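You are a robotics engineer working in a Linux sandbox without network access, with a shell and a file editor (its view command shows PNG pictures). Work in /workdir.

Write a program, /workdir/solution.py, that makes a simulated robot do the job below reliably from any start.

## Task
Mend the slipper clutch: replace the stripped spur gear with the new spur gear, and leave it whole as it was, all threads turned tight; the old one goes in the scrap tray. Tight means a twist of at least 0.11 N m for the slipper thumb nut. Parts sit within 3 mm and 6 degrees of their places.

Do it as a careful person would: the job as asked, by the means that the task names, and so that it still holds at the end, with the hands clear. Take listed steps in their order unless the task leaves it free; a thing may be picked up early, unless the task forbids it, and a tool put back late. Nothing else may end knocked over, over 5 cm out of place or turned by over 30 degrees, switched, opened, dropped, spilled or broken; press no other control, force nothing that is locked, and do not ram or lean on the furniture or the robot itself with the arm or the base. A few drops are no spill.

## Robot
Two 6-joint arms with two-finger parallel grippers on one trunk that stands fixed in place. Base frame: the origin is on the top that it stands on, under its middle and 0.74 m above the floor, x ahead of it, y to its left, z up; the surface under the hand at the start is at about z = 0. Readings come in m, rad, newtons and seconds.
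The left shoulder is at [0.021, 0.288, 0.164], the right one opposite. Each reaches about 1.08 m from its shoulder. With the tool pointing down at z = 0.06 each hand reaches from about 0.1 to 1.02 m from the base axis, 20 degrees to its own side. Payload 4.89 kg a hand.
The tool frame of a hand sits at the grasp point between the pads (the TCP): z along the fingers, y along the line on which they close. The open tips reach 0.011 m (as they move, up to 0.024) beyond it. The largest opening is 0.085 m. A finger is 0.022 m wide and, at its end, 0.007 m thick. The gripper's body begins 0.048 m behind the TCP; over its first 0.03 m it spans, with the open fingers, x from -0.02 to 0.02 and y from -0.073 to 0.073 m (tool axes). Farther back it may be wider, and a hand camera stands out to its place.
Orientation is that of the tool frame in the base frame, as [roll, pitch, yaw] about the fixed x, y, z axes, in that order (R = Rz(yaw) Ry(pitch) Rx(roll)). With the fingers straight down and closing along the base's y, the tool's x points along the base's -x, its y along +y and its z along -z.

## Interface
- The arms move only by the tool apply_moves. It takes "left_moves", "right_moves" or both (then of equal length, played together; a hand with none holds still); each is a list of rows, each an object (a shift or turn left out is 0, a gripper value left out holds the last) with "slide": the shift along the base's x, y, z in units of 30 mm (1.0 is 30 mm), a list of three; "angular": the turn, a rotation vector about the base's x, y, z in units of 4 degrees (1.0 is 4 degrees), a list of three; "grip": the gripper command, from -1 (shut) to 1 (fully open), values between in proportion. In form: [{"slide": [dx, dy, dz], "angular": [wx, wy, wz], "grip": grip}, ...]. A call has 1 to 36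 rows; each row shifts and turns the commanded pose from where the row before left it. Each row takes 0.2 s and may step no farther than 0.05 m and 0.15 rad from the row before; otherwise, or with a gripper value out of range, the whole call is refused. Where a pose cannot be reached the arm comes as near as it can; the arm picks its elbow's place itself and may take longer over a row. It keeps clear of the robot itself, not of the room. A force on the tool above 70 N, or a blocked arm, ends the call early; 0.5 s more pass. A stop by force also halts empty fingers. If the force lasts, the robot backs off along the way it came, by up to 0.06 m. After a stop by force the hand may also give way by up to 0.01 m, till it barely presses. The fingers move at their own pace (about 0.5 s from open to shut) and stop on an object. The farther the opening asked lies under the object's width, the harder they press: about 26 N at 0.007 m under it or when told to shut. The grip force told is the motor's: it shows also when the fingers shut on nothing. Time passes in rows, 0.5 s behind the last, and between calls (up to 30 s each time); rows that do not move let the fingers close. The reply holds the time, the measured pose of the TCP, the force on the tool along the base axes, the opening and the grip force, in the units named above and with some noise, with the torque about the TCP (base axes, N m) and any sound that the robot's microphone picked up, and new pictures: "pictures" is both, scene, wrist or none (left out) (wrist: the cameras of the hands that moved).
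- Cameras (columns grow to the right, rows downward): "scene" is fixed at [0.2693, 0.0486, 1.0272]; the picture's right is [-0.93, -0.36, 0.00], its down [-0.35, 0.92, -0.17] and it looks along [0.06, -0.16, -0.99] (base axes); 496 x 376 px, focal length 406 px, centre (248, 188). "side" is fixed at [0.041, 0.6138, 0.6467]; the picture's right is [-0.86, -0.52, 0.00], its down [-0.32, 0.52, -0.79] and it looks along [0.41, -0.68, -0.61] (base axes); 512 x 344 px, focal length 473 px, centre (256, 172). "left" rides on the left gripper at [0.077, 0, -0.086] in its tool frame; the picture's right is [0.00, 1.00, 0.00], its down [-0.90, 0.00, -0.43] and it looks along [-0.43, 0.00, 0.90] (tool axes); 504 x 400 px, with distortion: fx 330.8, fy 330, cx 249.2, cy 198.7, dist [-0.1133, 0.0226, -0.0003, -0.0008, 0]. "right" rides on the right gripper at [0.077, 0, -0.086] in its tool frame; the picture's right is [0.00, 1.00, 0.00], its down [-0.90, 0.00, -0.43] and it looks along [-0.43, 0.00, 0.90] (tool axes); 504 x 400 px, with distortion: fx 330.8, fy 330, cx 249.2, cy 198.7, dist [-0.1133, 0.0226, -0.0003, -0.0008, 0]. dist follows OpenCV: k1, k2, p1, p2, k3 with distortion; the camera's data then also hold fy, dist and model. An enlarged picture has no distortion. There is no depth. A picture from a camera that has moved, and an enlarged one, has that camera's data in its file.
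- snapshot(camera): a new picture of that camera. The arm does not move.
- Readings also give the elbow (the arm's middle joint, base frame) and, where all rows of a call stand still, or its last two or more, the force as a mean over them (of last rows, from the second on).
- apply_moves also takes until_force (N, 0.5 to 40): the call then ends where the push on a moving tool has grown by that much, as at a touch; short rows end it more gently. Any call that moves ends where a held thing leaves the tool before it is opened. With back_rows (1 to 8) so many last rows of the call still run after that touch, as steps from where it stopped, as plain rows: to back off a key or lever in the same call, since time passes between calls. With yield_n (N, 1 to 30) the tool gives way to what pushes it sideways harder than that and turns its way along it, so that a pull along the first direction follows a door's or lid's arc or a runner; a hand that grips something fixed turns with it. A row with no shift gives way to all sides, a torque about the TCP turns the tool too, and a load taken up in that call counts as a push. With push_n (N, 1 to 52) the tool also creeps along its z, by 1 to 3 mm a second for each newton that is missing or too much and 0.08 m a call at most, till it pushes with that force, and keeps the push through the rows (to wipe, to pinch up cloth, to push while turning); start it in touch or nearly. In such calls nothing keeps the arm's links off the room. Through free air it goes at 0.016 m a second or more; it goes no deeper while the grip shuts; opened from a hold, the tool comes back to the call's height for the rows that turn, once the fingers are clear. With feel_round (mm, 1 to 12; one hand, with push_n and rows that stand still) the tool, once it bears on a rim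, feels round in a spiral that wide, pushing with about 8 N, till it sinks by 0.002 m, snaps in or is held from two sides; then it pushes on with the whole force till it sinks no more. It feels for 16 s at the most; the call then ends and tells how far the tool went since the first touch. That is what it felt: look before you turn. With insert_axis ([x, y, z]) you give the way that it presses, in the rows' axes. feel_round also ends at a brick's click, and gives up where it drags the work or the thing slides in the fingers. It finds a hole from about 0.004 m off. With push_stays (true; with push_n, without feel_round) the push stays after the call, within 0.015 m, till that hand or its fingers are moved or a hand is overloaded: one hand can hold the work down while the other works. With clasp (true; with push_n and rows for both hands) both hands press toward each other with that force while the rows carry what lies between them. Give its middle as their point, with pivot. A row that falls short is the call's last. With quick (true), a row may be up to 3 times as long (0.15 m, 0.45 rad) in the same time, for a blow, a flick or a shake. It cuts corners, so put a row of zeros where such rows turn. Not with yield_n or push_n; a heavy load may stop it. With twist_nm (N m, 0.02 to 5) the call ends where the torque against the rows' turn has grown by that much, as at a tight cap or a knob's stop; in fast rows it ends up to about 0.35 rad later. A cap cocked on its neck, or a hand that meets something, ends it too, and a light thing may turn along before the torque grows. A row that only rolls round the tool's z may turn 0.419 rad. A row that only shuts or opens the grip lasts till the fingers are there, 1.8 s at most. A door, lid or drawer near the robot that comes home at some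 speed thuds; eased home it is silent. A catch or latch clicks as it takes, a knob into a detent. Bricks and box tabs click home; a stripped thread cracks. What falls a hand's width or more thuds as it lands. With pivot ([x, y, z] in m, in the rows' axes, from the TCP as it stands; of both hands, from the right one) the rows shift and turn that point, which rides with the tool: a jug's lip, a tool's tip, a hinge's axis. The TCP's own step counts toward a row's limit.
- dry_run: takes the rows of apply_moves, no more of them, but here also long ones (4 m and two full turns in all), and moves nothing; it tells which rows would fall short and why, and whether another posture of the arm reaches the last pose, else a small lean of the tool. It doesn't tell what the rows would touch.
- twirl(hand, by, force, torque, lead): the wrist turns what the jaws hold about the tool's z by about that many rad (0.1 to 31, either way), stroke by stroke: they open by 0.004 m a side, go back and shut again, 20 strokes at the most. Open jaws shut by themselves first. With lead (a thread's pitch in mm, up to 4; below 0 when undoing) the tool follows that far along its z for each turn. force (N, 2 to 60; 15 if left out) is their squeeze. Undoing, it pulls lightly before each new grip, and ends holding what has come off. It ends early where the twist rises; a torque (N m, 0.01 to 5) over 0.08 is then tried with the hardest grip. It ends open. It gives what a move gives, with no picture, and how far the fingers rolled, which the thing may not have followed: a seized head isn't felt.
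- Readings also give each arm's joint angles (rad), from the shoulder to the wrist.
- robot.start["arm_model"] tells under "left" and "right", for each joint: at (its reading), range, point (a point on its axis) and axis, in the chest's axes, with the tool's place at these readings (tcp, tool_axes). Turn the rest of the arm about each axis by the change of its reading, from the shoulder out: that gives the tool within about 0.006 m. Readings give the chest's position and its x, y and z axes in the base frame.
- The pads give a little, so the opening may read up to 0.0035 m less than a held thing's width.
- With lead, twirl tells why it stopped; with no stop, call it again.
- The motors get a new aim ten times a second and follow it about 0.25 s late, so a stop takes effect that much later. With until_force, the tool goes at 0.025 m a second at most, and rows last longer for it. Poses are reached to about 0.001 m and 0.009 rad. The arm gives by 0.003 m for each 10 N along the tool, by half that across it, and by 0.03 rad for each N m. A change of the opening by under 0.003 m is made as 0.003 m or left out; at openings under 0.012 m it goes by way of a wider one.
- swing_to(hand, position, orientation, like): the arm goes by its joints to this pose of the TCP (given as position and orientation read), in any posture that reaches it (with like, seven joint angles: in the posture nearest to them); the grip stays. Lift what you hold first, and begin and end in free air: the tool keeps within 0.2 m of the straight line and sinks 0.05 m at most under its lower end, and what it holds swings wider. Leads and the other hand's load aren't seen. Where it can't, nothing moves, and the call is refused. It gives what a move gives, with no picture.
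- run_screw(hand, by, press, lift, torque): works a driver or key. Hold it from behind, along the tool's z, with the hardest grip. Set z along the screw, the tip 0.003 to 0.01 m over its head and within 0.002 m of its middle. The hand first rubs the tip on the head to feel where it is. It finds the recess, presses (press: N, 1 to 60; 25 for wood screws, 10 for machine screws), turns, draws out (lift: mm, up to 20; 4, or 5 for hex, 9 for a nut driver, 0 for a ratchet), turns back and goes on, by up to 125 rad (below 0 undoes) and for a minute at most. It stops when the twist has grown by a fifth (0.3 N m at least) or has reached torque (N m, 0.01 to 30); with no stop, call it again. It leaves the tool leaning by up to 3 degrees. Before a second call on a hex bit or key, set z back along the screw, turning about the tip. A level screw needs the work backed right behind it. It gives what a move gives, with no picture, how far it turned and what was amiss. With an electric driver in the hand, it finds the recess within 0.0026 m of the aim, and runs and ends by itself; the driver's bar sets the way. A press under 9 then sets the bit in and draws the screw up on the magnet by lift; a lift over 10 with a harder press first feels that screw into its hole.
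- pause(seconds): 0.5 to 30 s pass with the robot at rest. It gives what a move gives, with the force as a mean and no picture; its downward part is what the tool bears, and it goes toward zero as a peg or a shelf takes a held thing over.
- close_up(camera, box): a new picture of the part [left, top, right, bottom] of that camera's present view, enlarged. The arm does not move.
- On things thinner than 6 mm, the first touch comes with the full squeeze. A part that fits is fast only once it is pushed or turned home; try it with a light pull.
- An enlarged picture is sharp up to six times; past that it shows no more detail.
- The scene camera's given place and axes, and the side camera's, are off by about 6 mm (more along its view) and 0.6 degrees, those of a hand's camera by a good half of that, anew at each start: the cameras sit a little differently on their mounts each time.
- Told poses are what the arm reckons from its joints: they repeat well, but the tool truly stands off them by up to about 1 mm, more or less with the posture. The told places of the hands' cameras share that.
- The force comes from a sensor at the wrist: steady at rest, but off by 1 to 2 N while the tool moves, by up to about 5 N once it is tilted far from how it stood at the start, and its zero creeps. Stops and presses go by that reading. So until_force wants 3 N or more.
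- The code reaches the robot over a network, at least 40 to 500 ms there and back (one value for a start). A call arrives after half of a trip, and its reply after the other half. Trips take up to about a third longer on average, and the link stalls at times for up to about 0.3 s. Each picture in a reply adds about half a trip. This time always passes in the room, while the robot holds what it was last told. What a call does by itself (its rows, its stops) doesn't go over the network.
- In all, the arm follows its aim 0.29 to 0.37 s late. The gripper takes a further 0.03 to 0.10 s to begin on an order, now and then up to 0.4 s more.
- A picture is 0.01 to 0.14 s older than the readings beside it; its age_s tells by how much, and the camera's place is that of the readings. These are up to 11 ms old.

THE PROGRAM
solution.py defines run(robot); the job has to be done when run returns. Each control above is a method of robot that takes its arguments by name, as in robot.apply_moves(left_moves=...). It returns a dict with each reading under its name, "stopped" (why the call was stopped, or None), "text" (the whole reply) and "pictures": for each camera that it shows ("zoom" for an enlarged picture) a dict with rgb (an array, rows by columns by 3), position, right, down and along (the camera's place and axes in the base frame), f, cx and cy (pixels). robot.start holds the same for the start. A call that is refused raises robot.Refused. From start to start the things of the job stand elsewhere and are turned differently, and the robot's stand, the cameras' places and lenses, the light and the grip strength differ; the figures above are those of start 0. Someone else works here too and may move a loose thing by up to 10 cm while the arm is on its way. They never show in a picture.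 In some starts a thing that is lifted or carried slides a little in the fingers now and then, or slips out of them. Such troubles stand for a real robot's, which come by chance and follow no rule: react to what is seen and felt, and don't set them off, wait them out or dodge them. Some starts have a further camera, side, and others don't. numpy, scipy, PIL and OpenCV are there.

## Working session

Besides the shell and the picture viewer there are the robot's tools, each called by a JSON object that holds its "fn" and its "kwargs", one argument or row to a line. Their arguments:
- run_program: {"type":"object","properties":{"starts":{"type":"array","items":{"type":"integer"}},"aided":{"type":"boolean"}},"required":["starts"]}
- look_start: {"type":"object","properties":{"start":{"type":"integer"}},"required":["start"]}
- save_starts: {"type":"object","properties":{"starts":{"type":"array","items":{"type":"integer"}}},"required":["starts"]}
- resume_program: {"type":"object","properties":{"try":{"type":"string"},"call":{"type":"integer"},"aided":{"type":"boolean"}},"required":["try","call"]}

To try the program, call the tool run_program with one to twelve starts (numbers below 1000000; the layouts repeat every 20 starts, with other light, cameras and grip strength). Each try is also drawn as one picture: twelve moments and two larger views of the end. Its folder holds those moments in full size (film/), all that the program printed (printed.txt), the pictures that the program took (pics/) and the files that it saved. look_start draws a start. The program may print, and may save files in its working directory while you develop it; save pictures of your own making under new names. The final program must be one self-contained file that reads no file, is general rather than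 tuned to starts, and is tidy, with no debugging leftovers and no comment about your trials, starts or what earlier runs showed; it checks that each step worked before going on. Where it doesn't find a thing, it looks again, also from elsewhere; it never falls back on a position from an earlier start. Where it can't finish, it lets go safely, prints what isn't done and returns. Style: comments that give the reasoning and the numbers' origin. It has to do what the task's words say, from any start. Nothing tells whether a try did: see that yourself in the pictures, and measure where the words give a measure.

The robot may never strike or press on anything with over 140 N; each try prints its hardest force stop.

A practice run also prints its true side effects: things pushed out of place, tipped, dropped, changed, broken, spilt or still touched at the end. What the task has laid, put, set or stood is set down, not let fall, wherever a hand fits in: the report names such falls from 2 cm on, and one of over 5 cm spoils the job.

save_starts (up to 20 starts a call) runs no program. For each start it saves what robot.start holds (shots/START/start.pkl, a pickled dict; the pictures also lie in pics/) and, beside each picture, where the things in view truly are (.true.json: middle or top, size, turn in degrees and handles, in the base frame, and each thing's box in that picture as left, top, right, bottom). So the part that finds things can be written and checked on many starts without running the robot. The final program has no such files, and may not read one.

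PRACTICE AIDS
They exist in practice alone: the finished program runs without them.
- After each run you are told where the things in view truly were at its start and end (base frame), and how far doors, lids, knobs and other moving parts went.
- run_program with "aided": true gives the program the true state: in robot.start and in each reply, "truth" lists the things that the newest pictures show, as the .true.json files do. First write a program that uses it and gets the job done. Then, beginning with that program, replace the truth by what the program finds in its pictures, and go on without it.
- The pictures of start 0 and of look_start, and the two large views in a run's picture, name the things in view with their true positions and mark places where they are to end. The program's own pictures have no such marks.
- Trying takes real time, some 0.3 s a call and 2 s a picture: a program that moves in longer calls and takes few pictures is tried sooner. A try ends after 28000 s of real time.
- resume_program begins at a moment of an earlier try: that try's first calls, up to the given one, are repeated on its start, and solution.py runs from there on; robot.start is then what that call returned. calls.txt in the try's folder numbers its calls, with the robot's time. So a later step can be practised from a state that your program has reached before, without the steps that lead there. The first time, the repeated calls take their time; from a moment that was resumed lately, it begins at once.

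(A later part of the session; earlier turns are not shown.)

View /tmp/seq.png

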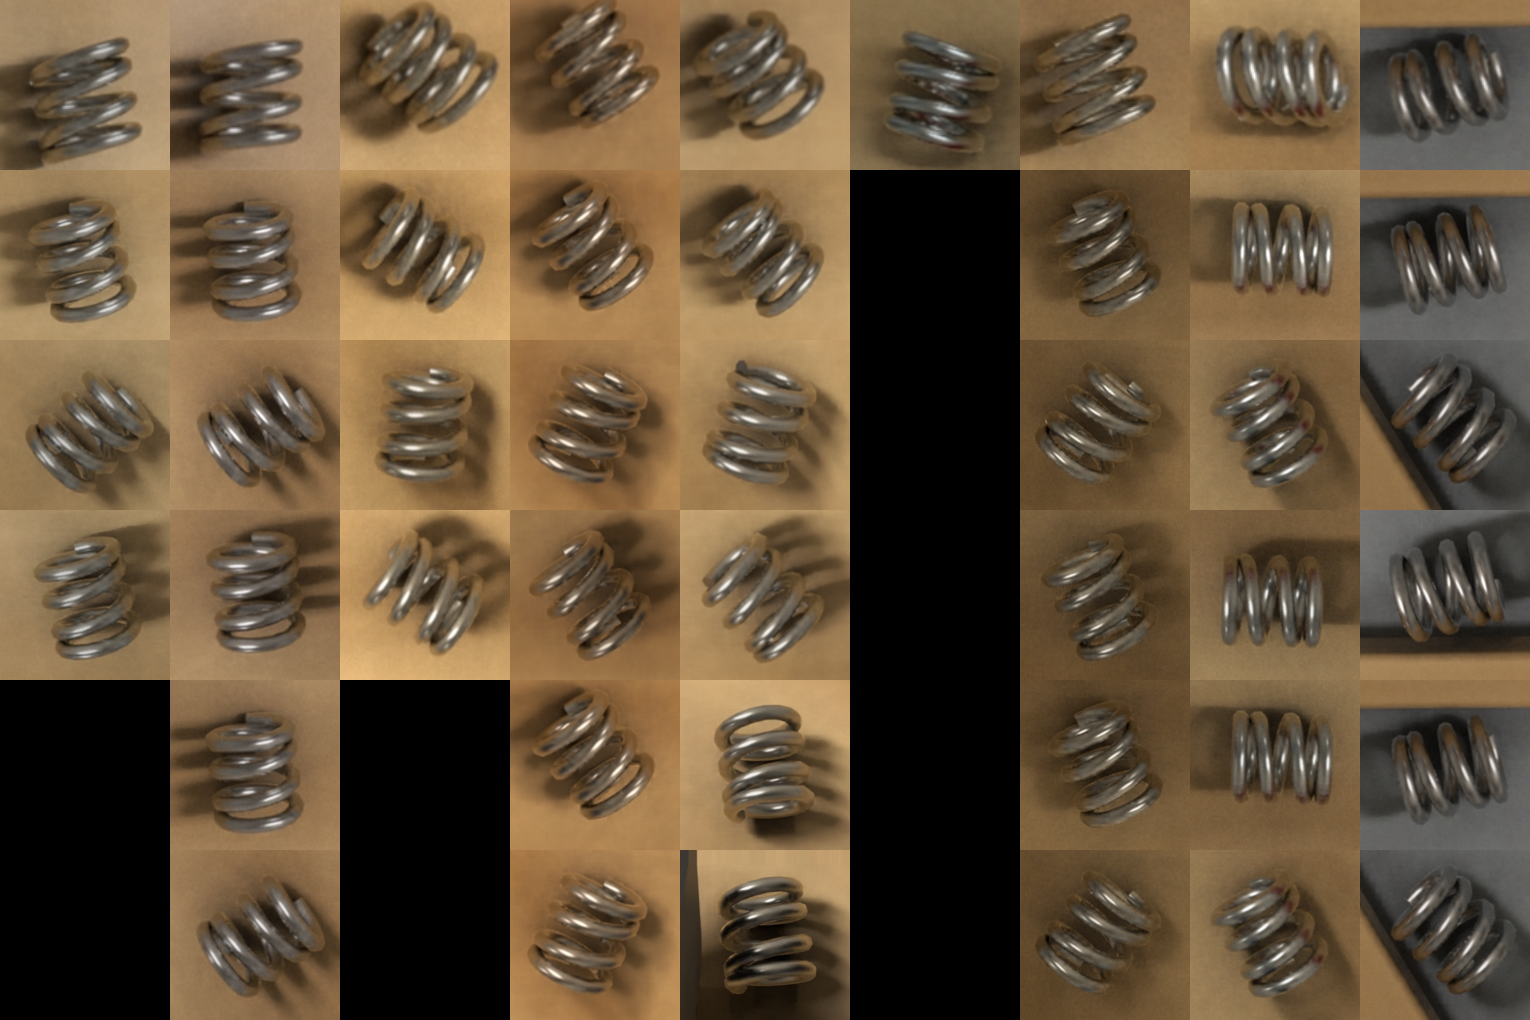

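```bash
cd /workdir; wc -l dev/main.py; diff dev/main.py solution.py && echo same; sed -n 1,420p dev/main.py
```

```text
1400 dev/main.py
same
"""Mends the slipper clutch: the stripped spur gear is swapped for the new one.

The left hand does the job, guided by its own camera. It unscrews the thumb nut, lays
nut, spring and plate on the board, sets the stripped gear down in the scrap tray, and
puts the new gear, plate, spring and nut on the shaft. Each thing is found by matching
its outline to the edges in an enlarged picture, and is looked at again just before it
is gripped and just after it is let go. A step that fails is begun again from a new look.

Lengths are in metres and angles in radians. The sizes and colours of the things are
measured in pictures of the hand camera; those of the hand come from its description.
"""
from dataclasses import dataclass, replace
from functools import cache
from itertools import islice, product

import cv2
import numpy as np
from scipy.optimize import least_squares
from scipy.spatial.transform import Rotation as Rot

MM = 1e-3
DEG = np.pi / 180
UP = np.array([0.0, 0.0, 1.0])
FLIP = Rot.from_rotvec([0, np.pi, 0])


class Setback(Exception):
    """A step did not work out; it can be begun again."""


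class NoGrasp(Setback):
    """A part was found, but there is no room for the fingers round it."""


# ------------------------------------------------------------------------- geometry

def wrap(angle, middle=0.0, period=2 * np.pi):
    return (angle - middle + period / 2) % period - period / 2 + middle


def unit(vector):
    return vector / np.linalg.norm(vector)


def about_z(angle):
    return Rot.from_rotvec(angle * UP)


def turn_between(a, b):
    """The shortest turn that takes the unit vector a to the unit vector b."""
    normal = np.cross(a, b)
    sine = np.linalg.norm(normal)
    return Rot.from_rotvec(normal / max(sine, 1e-9) * np.arctan2(sine, a @ b))


def pointing_down(yaw, lean=0.0):
    """A tool orientation. At yaw 0 the fingers close along y and the camera is on the
    robot's side; the lean is about the closing line, and above 0 it lifts the camera."""
    return about_z(yaw) * Rot.from_rotvec([0, lean, 0]) * FLIP


@dataclass(frozen=True, eq=False)
class Pose:
    """A place and an orientation; for a thing that was seen, also how well it matched."""
    p: np.ndarray
    R: Rot = Rot.identity()
    score: float = 0.0

    @property
    def axis(self):
        return self.R.apply(UP)

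    @property
    def yaw(self):
        x = self.R.apply([1, 0, 0])
        return np.arctan2(x[1], x[0])

    def world(self, points):
        return self.R.apply(points) + self.p

    def local(self, points):
        return self.R.inv().apply(points - self.p)

    def carrying(self, inner):
        return Pose(self.world(inner.p), self.R * inner.R)

    def relative(self, outer):
        return Pose(self.local(outer.p), self.R.inv() * outer.R)

    def shifted(self, shift):
        return replace(self, p=self.p + shift)

    def at(self, z):
        return Pose(at_height(self.p, z), self.R)

    def no_lower_than(self, z):
        return self.at(max(z, self.p[2]))


def at_height(point, z):
    return np.array([point[0], point[1], z])


def apart(a, b):
    """The distance between two points as seen from above."""
    return np.hypot(a[0] - b[0], a[1] - b[1])


def ring(radius, z, count, middle=(0, 0)):
    """Rows of (point, direction) round a level circle."""
    a = np.arange(count) * 2 * np.pi / count
    return np.column_stack([middle[0] + radius * np.cos(a), middle[1] + radius * np.sin(a),
                            np.full(count, z), -np.sin(a), np.cos(a), np.zeros(count)])


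# ----------------------------------------------------------------------- the things

@dataclass(frozen=True, eq=False)
class Part:
    """A round part, about its middle, with z along its axis."""
    name: str
    width: float
    height: float
    drums: tuple    # (radius, low, high) of the cylinders that it shows, less their chamfers
    bore: tuple     # (radius, z) of the rim of its bore
    colours: tuple  # its tints (see there); for a shiny part also those to which glare bleaches it
    seat: float     # the height of its middle when it is home on the shaft
    bite: float     # how far past its middle the finger tips go
    holes: int = 0  # a gear's teeth make no clean outline, so it is matched by its holes
    shiny: bool = False  # glare can turn its flat top quite white

    def outline(self, eye):
        """Rows of (point, direction) along the edges that can be seen from eye."""
        face = np.copysign(self.bore[1], eye[2])
        lines = [ring(self.bore[0], face, 20)] if self.bore[0] else []
        if self.holes:
            middles = ring(HOLE_CIRCLE, 0, self.holes)
            return np.vstack(lines + [ring(HOLE_RADIUS, face, 10, m) for m in middles])
        off_axis, bearing = np.hypot(eye[0], eye[1]), np.arctan2(eye[1], eye[0])
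        for radius, low, high in self.drums:
            lines += [ring(radius, low, 44), ring(radius, high, 44)]
            if off_axis > radius:
                count = int((high - low) * off_axis / np.linalg.norm(eye) / (1.2 * MM))
                flanks = bearing + np.array([1, -1]) * np.arccos(radius / off_axis)
                lines += [[radius * np.cos(a), radius * np.sin(a), z, 0, 0, 1]
                          for a, z in product(flanks, np.linspace(low, high, count + 2)[1:-1])]
        return self.visible(np.vstack(lines), eye)

    def skin(self, eye):
        """Points on the faces and flanks that can be seen from eye."""
        radius, low, high = self.drums[0]
        middle = (radius + self.bore[0]) / 2
        rings = [ring(middle, low, 16), ring(middle, high, 16), ring(radius, (low + high) / 2, 32)]
        return self.visible(np.vstack(rings), eye)[:, :3]

    def visible(self, lines, eye):
        """Drops the points whose line of sight goes more than 0.2 mm deep through a drum."""
        p, sight = lines[:, :3], eye - lines[:, :3]
        nearest = -(p * sight)[:, :2].sum(1) / (sight * sight)[:, :2].sum(1)
        hidden = np.zeros(len(p), bool)
        for radius, low, high in self.drums:
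            faces = np.array([[low + 0.2 * MM], [high - 0.2 * MM]])
            enter, leave = np.sort((faces - p[:, 2]) / sight[:, 2], axis=0).clip(0)
            closest = p + nearest.clip(enter, leave)[:, None] * sight
            hidden |= (leave > enter) & (np.hypot(*closest.T[:2]) < radius - 0.2 * MM)
        return lines[~hidden]

    def half_height(self, axis):
        """How far it extends above and below its middle with its axis so."""
        return abs(axis[2]) * self.height / 2 + np.hypot(axis[0], axis[1]) * self.width / 2


@dataclass(frozen=True, eq=False)
class Slab:
    """A rectangular thing, about the middle of its top, with y along its long side."""
    name: str
    rims: tuple     # half sizes of the rectangles that its top shows, the outer one first
    colours: tuple
    top: float      # the height of its top where it belongs
    holes = 0
    shiny = False

    @property
    def width(self):
        return 2 * self.rims[0][1]

    def outline(self, eye):
        along = np.linspace(-0.8, 0.8, 16)  # the corners are rounded and left out
        return np.array([line for (x, y), side, t in product(self.rims, (1, -1), along)
                         for line in ([side * x, t * y, 0, 0, 1, 0], [t * x, side * y, 0, 1, 0, 0])])


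BOARD = Slab("board", ((0.100, 0.220),), colours=((0.20, 0.36),), top=0.009)
BASE = Slab("gearbox", ((0.042, 0.066),), colours=((-0.35, -0.17),), top=0.017)
TRAY = Slab("scrap tray", ((0.038, 0.046), (0.035, 0.043)), colours=((1.36, -0.05),), top=0.027)
TRAY_DEPTH = 0.015
TABLE_TINT = (0.04, 0.08)

# The finger tips end 1 to 2 mm above a part's underside, so that they stay off what it lies on.
HUB = Part("hub", 0.032, 0.004, ((0.016, 0.0019, 0.002),), (0, 0),
           colours=((0.03, 0.06),), seat=0.079, bite=0.0)
OLD_GEAR = Part("stripped gear", 0.051, 0.008, ((0.024, -0.004, 0.004),), (0.0028, 0.004),
                colours=((0.32, 0.36),), seat=0.085, bite=0.003, holes=10)
NEW_GEAR = replace(OLD_GEAR, name="new gear", colours=((0.04, 0.10),), bite=0.004)
PLATE = Part("plate", 0.032, 0.009, ((0.01596, -0.0042, 0.004),), (0.0028, 0.0046),
             colours=((1.77, 0.04), (0.8, 0.05), (0.42, 0.04)), seat=0.0935, bite=0.003, shiny=True)
SPRING = Part("spring", 0.014, 0.014, ((0.00625, -0.0054, 0.0057),), (0.0045, 0.005),
              colours=((0.07, 0.13),), seat=0.105, bite=0.0055)
NUT = Part("thumb nut", 0.024, 0.014, ((0.012, -0.0026, 0.0064), (0.007, -0.007, -0.003)),
           (0.0028, 0.007), colours=((0.36, 1.08), (0.08, 0.76)), seat=0.119, bite=0.0045, shiny=True)
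HOLE_CIRCLE, HOLE_RADIUS = 19.5 * MM, 2.08 * MM
HOLE_PITCH = 36 * DEG       # holes and teeth repeat at this angle

SHAFT_TIP = 0.122
PITCH_MM = 0.8              # of the shaft's M5 thread
THREAD = 6 * PITCH_MM * MM  # the nut comes off after six turns
# The gearbox as blocks (x, y, half x, half y, top) about the shaft, with the pinion toward -y:
# foot, vise, the vise's knob, housing and pinion.
GEARBOX = ((0, -0.004, 0.042, 0.066, 0.017), (0, 0.015, 0.042, 0.028, 0.042),
           (-0.05, 0.017, 0.008, 0.011, 0.042), (0, -0.005, 0.027, 0.052, 0.073),
           (0, -0.032, 0.009, 0.009, 0.091))
# The leaflet stands behind the board and leans away from it by 27 degrees.
LEAFLET_FOOT, LEAFLET_SLOPE, LEAFLET_TOP = 0.108, 2.0, 0.27

TIGHT = 0.17                # N m: the 0.11 asked for, and three times the sensor's noise on top


# --------------------------------------------------------------------------- seeing

GOOD_MATCH = 0.42           # an outline scores 0.5 to 0.8 on its thing and under 0.3 elsewhere
PART_MATCH = 0.25           # for an outline that is partly hidden, at a place that is known


class View:
    """A picture and its camera; mount is the camera's true shift and turn from its told pose."""

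    def __init__(self, picture, mount=np.zeros(6)):
        self.picture = picture
        told = np.column_stack([picture["right"], picture["down"], picture["along"]])
        self.origin = picture["position"] + told @ mount[:3]
        self.axes = told @ Rot.from_rotvec(mount[3:]).as_matrix()
        self.focal = np.array([picture["f"], picture.get("fy", picture["f"])])
        self.centre = np.array([picture["cx"], picture["cy"]])
        self.dist = np.array(picture.get("dist", np.zeros(5)), float)
        self.fields = {}

    def project(self, points):
        local = (points - self.origin) @ self.axes
        xy = local[..., :2] / np.maximum(local[..., 2:], MM)
        if self.dist.any():
            k1, k2, _, _, k3 = self.dist
            r2 = np.minimum((xy ** 2).sum(-1, keepdims=True), 1.5)  # the lens model ends there
            xy = xy * (1 + r2 * (k1 + r2 * (k2 + r2 * k3)))
        return xy * self.focal + self.centre

    def scale(self, point):
        """Pixels for each metre at that point."""
        return self.focal[0] / max((point - self.origin) @ self.axes[:, 2], MM)

    def sample(self, image, points, border=cv2.BORDER_CONSTANT):
        pixels = self.project(points).astype(np.float32)
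        pixels = pixels.reshape(-1, *pixels.shape[-2:])
        return cv2.remap(image, pixels, None, cv2.INTER_LINEAR, borderMode=border)

    def colours_at(self, points):
        return self.sample(self.picture["rgb"], points)

    def edges(self, blur):
        """The edges as (cos, sin) of twice their normal's angle, blurred by so many pixels.

        They are taken from log colours and scaled to the strongest one nearby, so a faint
        edge counts as much as a bright one, down to three times the picture's grain.
        """
        if not self.fields:
            image = cv2.GaussianBlur(np.log(self.picture["rgb"].astype(np.float32) + 20), (0, 0), 1.2)
            image = 1.5 * image - image.mean(2, keepdims=True)  # hue counts more than shading
            gx, gy = cv2.Sobel(image, -1, 1, 0), cv2.Sobel(image, -1, 0, 1)
            field = np.dstack([(gx * gx - gy * gy).sum(2), (2 * gx * gy).sum(2)])
            power = np.linalg.norm(field, axis=2) + 1e-9
            self.fields[0] = field / (cv2.dilate(power, np.ones((5, 5))) + 9 * np.median(power))[..., None]
        blur = max(round(blur), 1)
        if blur not in self.fields:
            gain = float(np.hypot(1, blur / 1.1))  # keeps a lone edge at its height
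            self.fields[blur] = cv2.GaussianBlur(self.fields[0], (0, 0), blur) * gain
        return self.fields[blur]


def tints(rgb):
    """Log red/green and log green/blue, which hardly change with the light's strength."""
    log = np.log(rgb.astype(np.float32) + 8)
    return log[..., :2] - log[..., 1:]


def white_balance(rgb):
    """Gains that take out a camera's cast, told by the grey table that fills most of a whole picture."""
    seen = tints(cv2.blur(rgb, (5, 5))).reshape(-1, 2)
    table = np.median(seen[np.linalg.norm(seen - np.median(seen, axis=0), axis=1) < 0.15], axis=0)
    red, blue = TABLE_TINT - table
    gains = np.exp([red, 0, -blue], dtype=np.float32)
    return gains / gains.min()  # none under 1, so that glare stays bright


def balanced(picture, gains):
    return {**picture, "rgb": picture["rgb"] * gains}


def coloured_like(thing, rgb):
    """Grain and reflections scatter a tint by about 0.1; strong tints also fade where a channel clips."""
    seen = tints(rgb)
    alike = [np.linalg.norm(seen - tint, axis=-1) < 0.19 + 0.18 * np.dot(tint, tint)
             for tint in thing.colours]
    return np.any(alike, axis=0) | (thing.shiny & (rgb[..., :2].min(-1) > 240))


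def colour_fits(part, view, pose):
    """A quarter of the skin is enough, since glare can turn a whole face white."""
    skin = pose.world(part.skin(pose.local(view.origin)))
    return coloured_like(part, view.colours_at(skin)).mean() > 0.25


def match(thing, views, pose, steps, blur):
    """How well the outline lies on edges after each step (shift, tilt and spin) from pose."""
    turns = Rot.from_rotvec(steps[:, 3:] * [1, 1, 0]) * Rot.from_rotvec(steps[:, 5:] * UP)
    frames = (pose.R * turns).as_matrix().transpose(0, 2, 1)
    scores = []
    for view in views:
        lines = thing.outline(pose.local(view.origin))
        points = lines[:, :3] @ frames + (pose.p + steps[:, :3])[:, None]
        way = view.project(points + 0.1 * MM * lines[:, 3:] @ frames) - view.project(points)
        u, v = way[..., 0], way[..., 1]
        field = view.sample(view.edges(blur * view.scale(pose.p)), points)
        along = (field[..., 0] * (v * v - u * u) - field[..., 1] * 2 * u * v) / (u * u + v * v + 1e-9)
        # Seen edge-on, a gear's holes shrink to a line that any straight edge would match.
        facing = np.abs(frames[:, 2] @ unit(view.origin - pose.p)) if thing.holes else 1.0
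        scores.append(along.clip(-0.3, 1.2).mean(1) * np.clip(4 * facing - 1, 0, 1))
    return np.mean(scores, axis=0)


def strongest(poses):
    return max(poses, key=lambda pose: pose.score)


def fit(thing, views, pose, reach, rise=0.0, tilt=0.0, spin=0.0):
    """The best match within reach (level), rise (along the first line of sight), tilt and spin.

    Steps are scattered over the whole range on blurred edges; the best few that differ are
    then closed in on, by the cross-entropy method, while the blur shrinks.
    """
    rng = np.random.default_rng(0)
    sight = views[0].origin - pose.p
    mixing = np.eye(6)
    mixing[2, :3] = sight / sight[2]
    cell = max(1.2 * MM, 3 / views[0].scale(pose.p))
    lever = cell / (thing.width / 2)
    depth = lever * sight[2] if len(views) == 1 else 2 * cell  # one view tells depth by size alone
    grain = np.array([cell, cell, depth, 3 * lever, 3 * lever, lever])
    span = np.array([reach, reach, rise, tilt, tilt, spin])

    def best(steps, blur, count):
        return steps[np.argsort(-match(thing, views, pose, steps @ mixing, blur))[:count]]

    count = int(np.clip(2 * np.prod(np.maximum(2 * span / grain, 1)), 200, 6000))
    seeds, found = best(rng.uniform(-span, span, (count, 6)), 0.6 * cell, 100), []
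    while len(seeds) and len(found) < 4:
        mean = seeds[0]
        seeds = seeds[np.linalg.norm((seeds - mean) / grain, axis=1) > 1.5]
        spread = np.diag(np.minimum(span, grain) ** 2)
        for blur in np.geomspace(cell / 2, cell / 8, 10):
            elite = best(rng.multivariate_normal(mean, spread, 100).clip(-span, span), blur, 12)
            spread = 0.25 * spread + 0.75 * (elite - mean).T @ (elite - mean) / len(elite)
            mean = elite.mean(0)
        step = mean @ mixing
        there = Pose(pose.p + step[:3], pose.R * Rot.from_rotvec(step[3:] * [1, 1, 0]) * about_z(step[5]))
        found.append(replace(there, score=match(thing, views, there, np.zeros((1, 6)), cell / 8)[0]))
    return strongest(found)


def fit_part(part, views, pose, reach, rise=0.0, tilt=0.0):
    return fit(part, views, pose, reach, rise, tilt, HOLE_PITCH * 0.55 if part.holes else 0.0)


def attitudes(part):
    """Orientations such that any way the part can lie is within 25 degrees of one of them."""
    lies = [(0, 0), *product([45], range(0, 360, 60)), *product([90], range(0, 180, 45))]
    upright = [Rot.from_euler("yz", lie, degrees=True) for lie in lies]
    return upright + [R * FLIP for R in upright if part is NUT]


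class Plan:
    """A picture redrawn as a map, from straight above, of the level through middle."""

    def __init__(self, view, middle, half, cell, last_row=np.inf):
        ticks = np.arange(-half, half, cell)
        self.cell, self.level = cell, middle[2]
        self.points = middle + np.stack(np.meshgrid(ticks, ticks, [0.0], indexing="ij"), -1)[:, :, 0]
        rgb = view.picture["rgb"]
        self.rgb = view.sample(cv2.GaussianBlur(rgb, (0, 0), 0.8), self.points, cv2.BORDER_REPLICATE)
        pixels = view.project(self.points)
        self.seen = ((pixels > 1) & (pixels < [rgb.shape[1] - 2, min(rgb.shape[0] - 2, last_row)])).all(-1)

    def mask(self, thing):
        return coloured_like(thing, self.rgb) & self.seen

    def near(self, point, radius):
        return np.linalg.norm(self.points - point, axis=-1) < radius

    def mean(self, image, size):
        return cv2.blur(image.astype(np.float32), (int(size / self.cell) | 1,) * 2)

    def gearbox(self):
        """The middle of the blue that has wood all round it, unlike the blue on arms and leaflet."""
        blue = (tints(self.rgb)[..., 0] < -0.17) & self.seen
        wood = self.mean(self.mask(BOARD), 0.22)
        merit = np.minimum(self.mean(blue, 0.13), 0.1) * (wood > 0.3) * wood
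        if merit.max() < 0.01:
            return None
        peak = self.points.reshape(-1, 3)[merit.argmax()]
        return self.rectangle(blue & self.near(peak, 0.11), 0.06)

    def rectangle(self, mask, gap):
```

```bash
cd /workdir; sed -n 420,900p dev/main.py
```

```text
    def rectangle(self, mask, gap):
        """The pose of the rectangle round the largest patch of mask, with gaps up to gap closed."""
        patch = cv2.morphologyEx(mask.astype(np.uint8), cv2.MORPH_OPEN, np.ones((2, 2)))
        joined = cv2.dilate(patch, np.ones((int(gap / self.cell),) * 2))
        count, labels = cv2.connectedComponents(joined)
        if count < 2:
            return None
        inside = (labels == np.bincount(labels[patch > 0]).argmax()) & (patch > 0)
        points = self.points[inside][:, :2].astype(np.float32)
        middle, (across, along), degrees = cv2.minAreaRect(points / MM)
        yaw = degrees * DEG + (np.pi / 2 if across > along else 0)
        return Pose(np.append(np.array(middle) * MM, self.level), about_z(wrap(yaw, 0, np.pi)))

    def changed_since(self, earlier):
        """Where the colour is 15 % outside what the earlier plan has within 3 mm."""
        now, then = (np.log(plan.rgb.astype(np.float32) + 8) for plan in (self, earlier))
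        near = np.ones((2 * round(3 * MM / self.cell) + 1,) * 2)
        beyond = np.maximum(cv2.erode(then, near) - now, now - cv2.dilate(then, near))
        return (beyond.max(-1) > 0.15) & self.seen & earlier.seen

    def blobs(self, part, weight, count):
        """The likeliest places: patches of the part's colour that differ from most of their surround."""
        light = np.log(self.rgb.astype(np.float32).mean(2) + 8)
        texture = np.abs(light - self.mean(light, 8 * MM))  # all that tells steel from the grey table
        inner = self.mean(np.dstack([tints(self.rgb), light / 2, 5 * texture]), 0.7 * part.width)
        ways = np.round(ring((part.width + 6 * MM) / self.cell, 0, 8)[:, :2]).astype(int)
        contrast = [np.linalg.norm(inner - np.roll(inner, way, (0, 1)), axis=-1) for way in ways]
        merit = np.sort(contrast, axis=0)[1] * self.mean(self.mask(part), 0.7 * part.width) * weight
        for _ in range(count):
            if merit.max() < 0.03:
                return
            patch = self.near(self.points.reshape(-1, 3)[merit.argmax()], 0.6 * part.width + 6 * MM)
            middle = self.points[patch & (merit > 0.5 * merit.max())].mean(0)
            merit[patch] = 0
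            yield middle


def solve_mount(sightings, top):
    """The camera's mount and the place of one point of known height, from its pixels in several views.

    Returns also each view's miss. The weights are the fit's precision and the mount's stated play.
    """
    def misses(x):
        point = np.append(x[6:], top[2])
        views = [(View(picture, x[:6]), pixel) for picture, pixel in sightings]
        off = [(view.project(point) - pixel) / view.scale(point) / (0.15 * MM) for view, pixel in views]
        return np.concatenate(off + [x[:3] / (5 * MM), x[3:6] / (0.4 * DEG)])

    answer = least_squares(misses, np.append(np.zeros(6), top[:2]), x_scale=MM, loss="soft_l1")
    left = np.linalg.norm(answer.fun[:-6].reshape(-1, 2), axis=1) * 0.15 * MM
    return answer.x[:6], np.append(answer.x[6:], top[2]), left


# --------------------------------------------------------------------------- moving

CARRY = 0.175               # TCP height at which the fingers and their load clear the nut by 1 cm
ABOVE_ALL = 0.38            # TCP height at which the hand clears the leaflet too
HOVER = 0.035               # a last look is taken from this far before a grasp
LEANS = (-40 * DEG, 50 * DEG)  # beyond these the camera or the wrist comes as low as the fingers
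TOUCH, GUARD = 4, 6         # N: a touch that is meant, and one that is not; the sensor is off by 2


def finger_reach(opening):
    """How far the tips stand beyond the TCP: the fingers swing forward as they close."""
    return np.interp(opening, [0.024, 0.032, 0.050, 0.060, 0.085], [0.0238, 0.023, 0.0206, 0.0185, 0.0106])


def grip_depth(part):
    """How far beyond the TCP the middle of a well gripped part is."""
    return finger_reach(part.width) - part.bite


@cache
def hand_points(opening):
    """Points on the outside of fingers, body, camera and wrist, in the tool frame."""
    points = []
    # At each distance back from the tip: a finger's thickness and half its breadth.
    for back, thickness, half in ((0, 0.0075, 0.011), (0.005, 0.008, 0.011), (0.012, 0.012, 0.011),
                                  (0.022, 0.015, 0.011), (0.034, 0.017, 0.014), (0.045, 0.030, 0.020),
                                  (0.057, 0.042, 0.020)):
        outside = min(opening / 2 + thickness, 0.073)
        points += [(x, side * y, finger_reach(opening) - back) for x, side, y in product(
            np.linspace(-half, half, 5), (1, -1), np.linspace(opening / 2, outside, 4))]
    # The undersides are sampled every 5 mm, so that the shaft cannot slip between the points.
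    points += product(np.linspace(-0.02, 0.02, 9), np.linspace(-0.075, 0.075, 31), [-0.048])
    points += product(np.linspace(0.025, 0.1, 16), np.linspace(-0.0275, 0.0275, 12), [-0.07])
    points += product((-0.02, 0.02), np.linspace(-0.075, 0.075, 11), [-0.078])
    points += product([0.1], np.linspace(-0.025, 0.025, 5), [-0.1])
    wrist = [ring(radius, z, 20)[:, :3] for radius, z in ((0.04, -0.08), (0.045, -0.13), (0.065, -0.19))]
    return np.vstack([points] + wrist)


class Arm:
    """Moves one arm between poses, and remembers where the rows so far have sent it."""

    def __init__(self, robot, side):
        self.robot, self.side, self.reply = robot, side, robot.start
        self.aim = self.pose

    def read(self, name):
        return np.array(self.reply[f"{self.side}_{name}"])

    @property
    def pose(self):
        return Pose(self.read("position"), Rot.from_euler("xyz", self.read("orientation")))

    @property
    def stopped(self):
        return self.reply["stopped"] or ""

    def split(self, R):
        """Yaw and lean. The last joint's 350 degrees of yaw are centred on the first joint's heading."""
        lean = turn_between(-UP, R.apply(UP))
        yaw = (lean.inv() * R * FLIP.inv()).as_rotvec()[2]
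        return np.append(lean.as_rotvec()[:2], wrap(yaw, -self.read("joint angles")[0]))

    @property
    def upright(self):
        """The present orientation without its lean."""
        return pointing_down(self.split(self.aim.R)[2])

    def rows(self, start, end, step, turn):
        """Rows along the straight line, turning the way round that the wrist can follow."""
        a, b = self.split(start.R), self.split(end.R)
        count = int(max(np.linalg.norm(end.p - start.p) / step, np.abs(b - a).sum() / turn)) + 1
        angles = np.linspace(a, b, count + 1)
        R = Rot.from_rotvec(angles * [1, 1, 0]) * Rot.from_rotvec(angles * UP)
        return [{"slide": ((end.p - start.p) / count / 0.03).tolist(), "angular": (w / (4 * DEG)).tolist()}
                for w in (R[1:] * R[:-1].inv()).as_rotvec()]

    def can_reach(self, *poses):
        poses = (self.aim,) + poses
        rows = [row for a, b in zip(poses, poses[1:]) for row in self.rows(a, b, 0.15, 0.8)]
        return "fall short" not in self.robot.dry_run(**{f"{self.side}_moves": rows[:36]})["text"]

    def play(self, rows, **options):
        self.reply = self.robot.apply_moves(**{f"{self.side}_moves": rows}, **options)

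    def go(self, goal, step=0.03, **options):
        """Whether it got there. A move can fall short without a stop, so that is measured and made up."""
        for _ in range(2):
            rows = self.rows(self.aim, goal, step, 0.14)
            for first in range(0, len(rows), 36):
                self.play(rows[first:first + 36], **options)
                if self.stopped:
                    self.aim = self.pose
                    return False
            off = goal.relative(self.pose)
            if np.linalg.norm(off.p) < 3 * MM and off.R.magnitude() < 3 * DEG:
                self.aim = goal if np.linalg.norm(off.p) < 1.5 * MM else self.pose
                return True
            self.aim = self.pose
        return False

    def settle(self, goal, point=np.zeros(3)):
        """Brings a point of the tool frame to goal; the joints stick by up to 1 mm, so it takes nudges."""
        for _ in range(4):
            miss = goal - self.pose.world(point)
            if np.hypot(miss[0], miss[1]) < 0.35 * MM and abs(miss[2]) < 0.7 * MM:
                return
            if not self.go(self.aim.shifted(miss if np.linalg.norm(miss) > 1.5 * MM else 0.7 * miss)):
                return

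    def grip(self, opening):
        self.play([{"grip": float(np.clip(2 * opening / 0.085 - 1, -1, 1))}])

    def feel_round(self):
        self.play([{}] * 3, push_n=5, feel_round=2.5, insert_axis=[0, 0, -1])
        self.aim = self.pose

    def twirl(self, **options):
        self.reply = self.robot.twirl(hand=self.side, **options)
        self.aim = self.pose

    def resting_twist(self):
        """The torque about the vertical, averaged over four readings to halve its 0.02 N m of noise."""
        readings = []
        for _ in range(4):
            self.reply = self.robot.pause(seconds=0.5)
            readings.append(self.read("ft_torque")[2])
        return np.mean(readings)


class Camera:
    """The camera on an arm's hand."""

    def __init__(self, arm):
        self.arm, self.mount = arm, np.zeros(6)
        self.lens = arm.robot.start["pictures"][arm.side]
        self.gains = white_balance(self.lens["rgb"])
        self.place = arm.pose.local(self.lens["position"])
        self.ways = {way: arm.pose.R.inv().apply(self.lens[way]) for way in ("right", "down", "along")}

    def whole(self):
        picture = self.arm.robot.snapshot(camera=self.arm.side)["pictures"][self.arm.side]
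        return View(balanced(picture, self.gains), self.mount)

    def zoom(self, point, radius):
        """An enlarged view of a ball round point, or None if that is outside the picture."""
        tool = self.arm.pose
        ways = {way: tool.R.apply(vector) for way, vector in self.ways.items()}
        view = View({**self.lens, **ways, "position": tool.world(self.place)}, self.mount)
        size, pixel = np.array(self.lens["rgb"].shape[1::-1]), view.project(point)
        if (pixel < 0).any() or (pixel > size).any():
            return None
        half = size * np.clip(radius * view.scale(point) / size[1], 1 / 12, 1 / 2)  # sharp up to six times
        middle = pixel.clip(half, size - half)
        box = [int(edge) for edge in (*(middle - half), *(middle + half))]
        picture = self.arm.robot.close_up(camera=self.arm.side, box=box)["pictures"]["zoom"]
        return View(balanced(picture, self.gains), self.mount)

    def see(self, part, pose, reach, rise=0.0, tilt=0.0, least=GOOD_MATCH):
        """The part's pose if it is near pose, else None.

        One view tells height and tilt less well than they are known beforehand, so they
        are changed, by up to rise and tilt, only if that matches clearly better.
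        """
        view = self.zoom(pose.p, part.width / 2 + reach + rise / 2 + 4 * MM)
        if view is None:
            return None
        found = fit_part(part, [view], pose, reach)
        if rise or tilt:
            free = fit_part(part, [view], found if found.score > least else pose, reach, rise, tilt)
            # A leaning drum mimics the spring's helix, so there it has to be far better.
            found = free if free.score > found.score + (0.15 if part is SPRING else 0.03) else found
        return found if found.score > least and colour_fits(part, view, found) else None


@dataclass(frozen=True, eq=False)
class Block:
    """Something in the hand's way: a rectangle grown by a radius, reaching from the table up to top."""
    pose: Pose
    half: tuple
    radius: float
    top: float

    def distance(self, points):
        local = np.abs((points - self.pose.p) @ about_z(self.pose.yaw).as_matrix())[..., :2]
        return np.linalg.norm(np.maximum(local - self.half, 0), axis=-1) - self.radius


# -------------------------------------------------------------------------- the job

class Job:
    TRIES = 7

    def __init__(self, robot):
        self.robot = robot
        self.arm = Arm(robot, "left")
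        self.camera = Camera(self.arm)
        self.where = {}         # the last seen pose of each thing that lies somewhere
        self.shaft = None       # the shaft's foot on the table, turned as the gearbox is
        self.first_views = {}   # how the table looked from each outlook before anything was moved
        self.leaflet = LEAFLET_FOOT  # moves back if a part is found beyond it
        self.peg = []           # a block for the peg on which the new gear waits
        self.spent = []         # spots on the board that turned out not to be free
        self.balked = []        # grasps on the way to which the hand met something
        self.held = None        # the part in the fingers ...
        self.hold = None        # ... and its pose in the tool frame
        self.mesh = None        # the spin at which the stripped gear meshed with the pinion
        self.twist = 0.0        # N m with which the nut was last turned

    def run(self):
        steps = [("finding the gearbox", self.survey),
                 ("finding the new gear and the tray", self.take_stock)]
        steps += [(f"taking off the {part.name}", lambda part=part: self.take_off(part))
                  for part in (NUT, SPRING, PLATE)]
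        steps += [("putting the stripped gear in the tray", self.scrap)]
        steps += [("fitting the new gear", lambda: self.fit_on(NEW_GEAR, HUB)),
                  ("fitting the plate", lambda: self.fit_on(PLATE, NEW_GEAR)),
                  ("fitting the spring", lambda: self.fit_on(SPRING, PLATE)),
                  ("screwing on the thumb nut", self.fit_nut),
                  ("tightening the thumb nut", self.tighten),
                  ("checking the tray", self.check_tray)]
        while steps and self.persist(*steps[0]):
            steps.pop(0)
        if self.held:
            self.persist(f"setting down the {self.held.name}", self.park)
        self.persist("moving clear", self.move_clear)
        if steps:
            print("Not done: " + "; ".join(name for name, _ in steps))
        else:
            print(f"The clutch is mended, with its thumb nut tightened to {self.twist:.2f} N m.")

    def persist(self, name, step):
        for attempt in range(self.TRIES):
            try:
                if attempt:
                    self.back_off()
                step()
                return True
            except (Setback, self.robot.Refused) as setback:
                print(f"{name}: {setback}")
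        return False

    # ---- what is in the way

    def blocks(self, without=None):
        """All that stands on the board or the table."""
        blocks = self.peg + [Block(self.shaft, (0, 0), 2.5 * MM, SHAFT_TIP)]
        blocks += [Block(self.shaft.carrying(Pose(np.array([x, y, 0]))), (half_x, half_y), 0, top)
                   for x, y, half_x, half_y, top in GEARBOX]
        for thing, pose in self.where.items():
            if thing is TRAY:
                x, y = TRAY.rims[0]
                walls = [((side * x, 0, 0), (0, y)) for side in (1, -1)]
                walls += [((0, side * y, 0), (x, 0)) for side in (1, -1)]
                blocks += [Block(pose.carrying(Pose(np.array(middle) * 0.96)), half, 1.5 * MM, pose.p[2])
                           for middle, half in walls]
                blocks.append(Block(pose, (x, y), 0, pose.p[2] - TRAY_DEPTH))
            elif isinstance(thing, Part) and thing is not without:
                blocks.append(Block(Pose(pose.p), (0, 0), thing.width / 2,
                                    pose.p[2] + thing.half_height(pose.axis)))
        return blocks

    def board_block(self):
        return Block(self.where[BOARD], BOARD.rims[0], 0, BOARD.top)

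    def ahead(self, points):
        """How far points are from the board's middle line, toward the leaflet."""
        return (points - self.where[BOARD].p) @ self.where[BOARD].R.apply([1, 0, 0])

    def ground(self, points, blocks):
        """The height of what is under each point, or within 1.5 mm of that."""
        height = ((self.ahead(points) - self.leaflet) * LEAFLET_SLOPE).clip(0, LEAFLET_TOP)
        for block in blocks + [self.board_block()]:
            height = np.maximum(height, (block.distance(points) < 1.5 * MM) * block.top)
        return height

    def overlap(self, tool, hand, blocks):
        """How far the hand would have to rise to stay 1 mm above everything."""
        points = tool.world(hand)
        return max((self.ground(points, blocks) + MM - points[:, 2]).max(), 0.0)

    def reachable(self, tool):
        return self.arm.can_reach(tool.no_lower_than(CARRY), tool)

    @property
    def work_yaw(self):
        """The fingers close across the gearbox, clear of the pinion, with the wrist near mid range."""
        return wrap(self.shaft.yaw + np.pi / 2, -50 * DEG, np.pi)

    # ---- going about

    def check_load(self):
        widest = self.arm.read("opening") + 5 * MM  # it reads up to 3.5 mm under a held thing's width
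        if self.held and ("left the tool" in self.arm.stopped or self.held.width > widest):
            lost, self.held = self.held, None
            raise Setback(f"the {lost.name} slipped out of the fingers")

    def try_move(self, goal, **options):
        arrived = self.arm.go(goal, **options)
        self.check_load()
        return arrived

    def move(self, goal, **options):
        if not self.try_move(goal, **options):
            raise Setback("the hand was stopped on its way")

    def travel(self, goal):
        """Up, across and down. The way down ends at a touch, in case something has been moved."""
        start = self.arm.aim
        in_line = apart(start.p, goal.p) < 8 * MM and (start.R.inv() * goal.R).magnitude() < 6 * DEG
        level = max(min(start.p[2], CARRY) if in_line else CARRY, goal.p[2])
        if start.p[2] < min(level, CARRY) - 3 * MM:
            self.move(start.at(min(level, CARRY)))
        elif start.p[2] > level + 0.05:
            self.try_move(goal.at(start.p[2]))  # may be out of reach, and need not be met
        self.move(goal.at(level))
        if goal.p[2] < level:
            self.move(goal, until_force=GUARD)

    def back_off(self):
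        """Straight up, with the load if it comes freely and without it if it is caught."""
        self.arm.aim = self.arm.pose
        above = self.arm.aim.no_lower_than(CARRY)
        if self.held and not self.try_move(above, until_force=GUARD):
            self.let_go()
        self.move(above)

    def move_clear(self):
        if self.held:
            self.arm.go(self.arm.aim.at(0.02), step=2 * MM, until_force=TOUCH)
            self.let_go()
        self.travel(Pose(at_height(self.arm.aim.p, ABOVE_ALL), self.arm.upright))

    # ---- finding things

    def survey(self):
        """Clears the right arm away, finds the gearbox and calibrates the hand camera on its nut."""
        other = Arm(self.robot, "right")
        other.go(other.aim.at(0.52), step=0.045)
        other.go(Pose(np.array([0.47, -0.28, 0.52]), other.aim.R), step=0.045)
        self.move(self.arm.aim.at(ABOVE_ALL), step=0.045)
        for view in self.wide_views():
            plan = Plan(view, np.array([0.35, 0, BASE.top]), 0.55, 4 * MM)
            base = plan.gearbox()
            if base is None:
                continue
            wood = plan.rectangle(plan.mask(BOARD) & plan.near(base.p, 0.26), 0.02)
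            self.where[BOARD] = Pose(at_height(base.p, BOARD.top), wood.R)  # near enough to aim by
            view = self.overview()
            if self.map_out(view):
                self.calibrate()
                self.map_out(View(view.picture, self.camera.mount))
                return
        raise Setback("the gearbox is not in any picture")

    def wide_views(self):
        """The fixed cameras' views, then the hand camera's from places over the table."""
        for name in ("scene", "side"):
            if name in self.robot.start["pictures"]:
                picture = self.robot.snapshot(camera=name)["pictures"][name]
                yield View(balanced(picture, white_balance(picture["rgb"])))
        for x, y in product((0.3, 0.45), (0.0, 0.2, -0.1)):
            self.travel(Pose(np.array([x, y, ABOVE_ALL]), pointing_down(0, 0.2)))
            yield self.camera.whole()

    def overview(self, x=0.0, y=0.0):
        """From here the whole board is in the picture above the fingers, and those clear the leaflet."""
        board = self.where[BOARD]
        place = at_height(board.world([x + 0.04, y, 0]), 0.31)
        self.travel(Pose(place, pointing_down(board.yaw, 0.2)))
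        return self.camera.whole()

    def plan_of(self, view, z, middle=None):
        """The open fingers come into the picture below row 245."""
        middle = view.origin if middle is None else middle
        return Plan(view, at_height(middle, z), 0.36, 1.5 * MM, last_row=245)

    def map_out(self, view):
        """Whether board and gearbox are in this overview; notes where they are, and the tray too."""
        plan = self.plan_of(view, BOARD.top)
        board, base = plan.rectangle(plan.mask(BOARD), 0.01), self.plan_of(view, BASE.top).gearbox()
        if board is None or base is None:
            return False
        board = fit(BOARD, [view], board, 0.015, spin=6 * DEG)
        # The housing can hide so much of the foot's blue that its length is taken for its breadth.
        base = strongest(fit(BASE, [view], Pose(base.p, base.R * about_z(turn)), 0.025, spin=6 * DEG)
                         for turn in (0, np.pi / 2))
        if min(board.score, base.score) < GOOD_MATCH:
            return False
        self.where[BOARD] = board
        base = base.at(0)
        if self.shaft is None or apart(self.shaft.p, base.p) > 8 * MM:
            self.shaft = base
        # The pinion is the brass disc 32 mm to one side of the shaft; the foot is 4 mm longer there.
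        pinion = ring(4 * MM, 0.09, 12, (0, -0.028))[:, :3]
        sides = [Pose(base.p, base.R * about_z(turn)) for turn in (0, np.pi)]
        brass = [tints(view.colours_at(side.world(pinion)))[..., 1].mean() for side in sides]
        side = sides[int(np.argmax(brass))]
        self.shaft = Pose(side.world([0, 0.004, 0]) if self.shaft is base else self.shaft.p, side.R)
        return True

    def calibrate(self):
        """Looks at the nut from several sides, since the camera is up to 1 cm off its told place."""
        top, sightings = at_height(self.shaft.p, NUT.seat + NUT.height / 2), []
        self.arm.grip(0.06)
        for x, y, z, yaw in ((0, 0, 0.21, 15), (0, 0, 0.165, 15), (0, 0, 0.165, -60), (0, 0, 0.165, -165),
                             (0.03, 0.02, 0.21, -90), (-0.02, -0.02, 0.18, -90), (0, 0, 0.165, -90)):
            self.try_move(Pose(at_height(top, z) + [x, y, 0], pointing_down(yaw * DEG)))
            middle = top - NUT.height / 2 * UP
            view = self.camera.zoom(middle, 0.028)
            nut = view and fit_part(NUT, [view], Pose(middle), 0.014, 0.015)
            if nut and nut.score > GOOD_MATCH:
                sightings.append((view.picture, view.project(nut.p + NUT.height / 2 * UP)))
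        while len(sightings) >= 5:
            mount, top, misses = solve_mount(sightings, top)
            if misses.max() < MM:
                break
            del sightings[misses.argmax()]
        else:
            raise Setback("too few views agree on where the thumb nut is")
        self.camera.mount = mount
        self.shaft = Pose(at_height(top, 0), self.shaft.R)
        for part in (OLD_GEAR, PLATE, SPRING, NUT):
            self.where[part] = self.seated(part)

    def seated(self, part):
        return Pose(at_height(self.shaft.p, part.seat))
```

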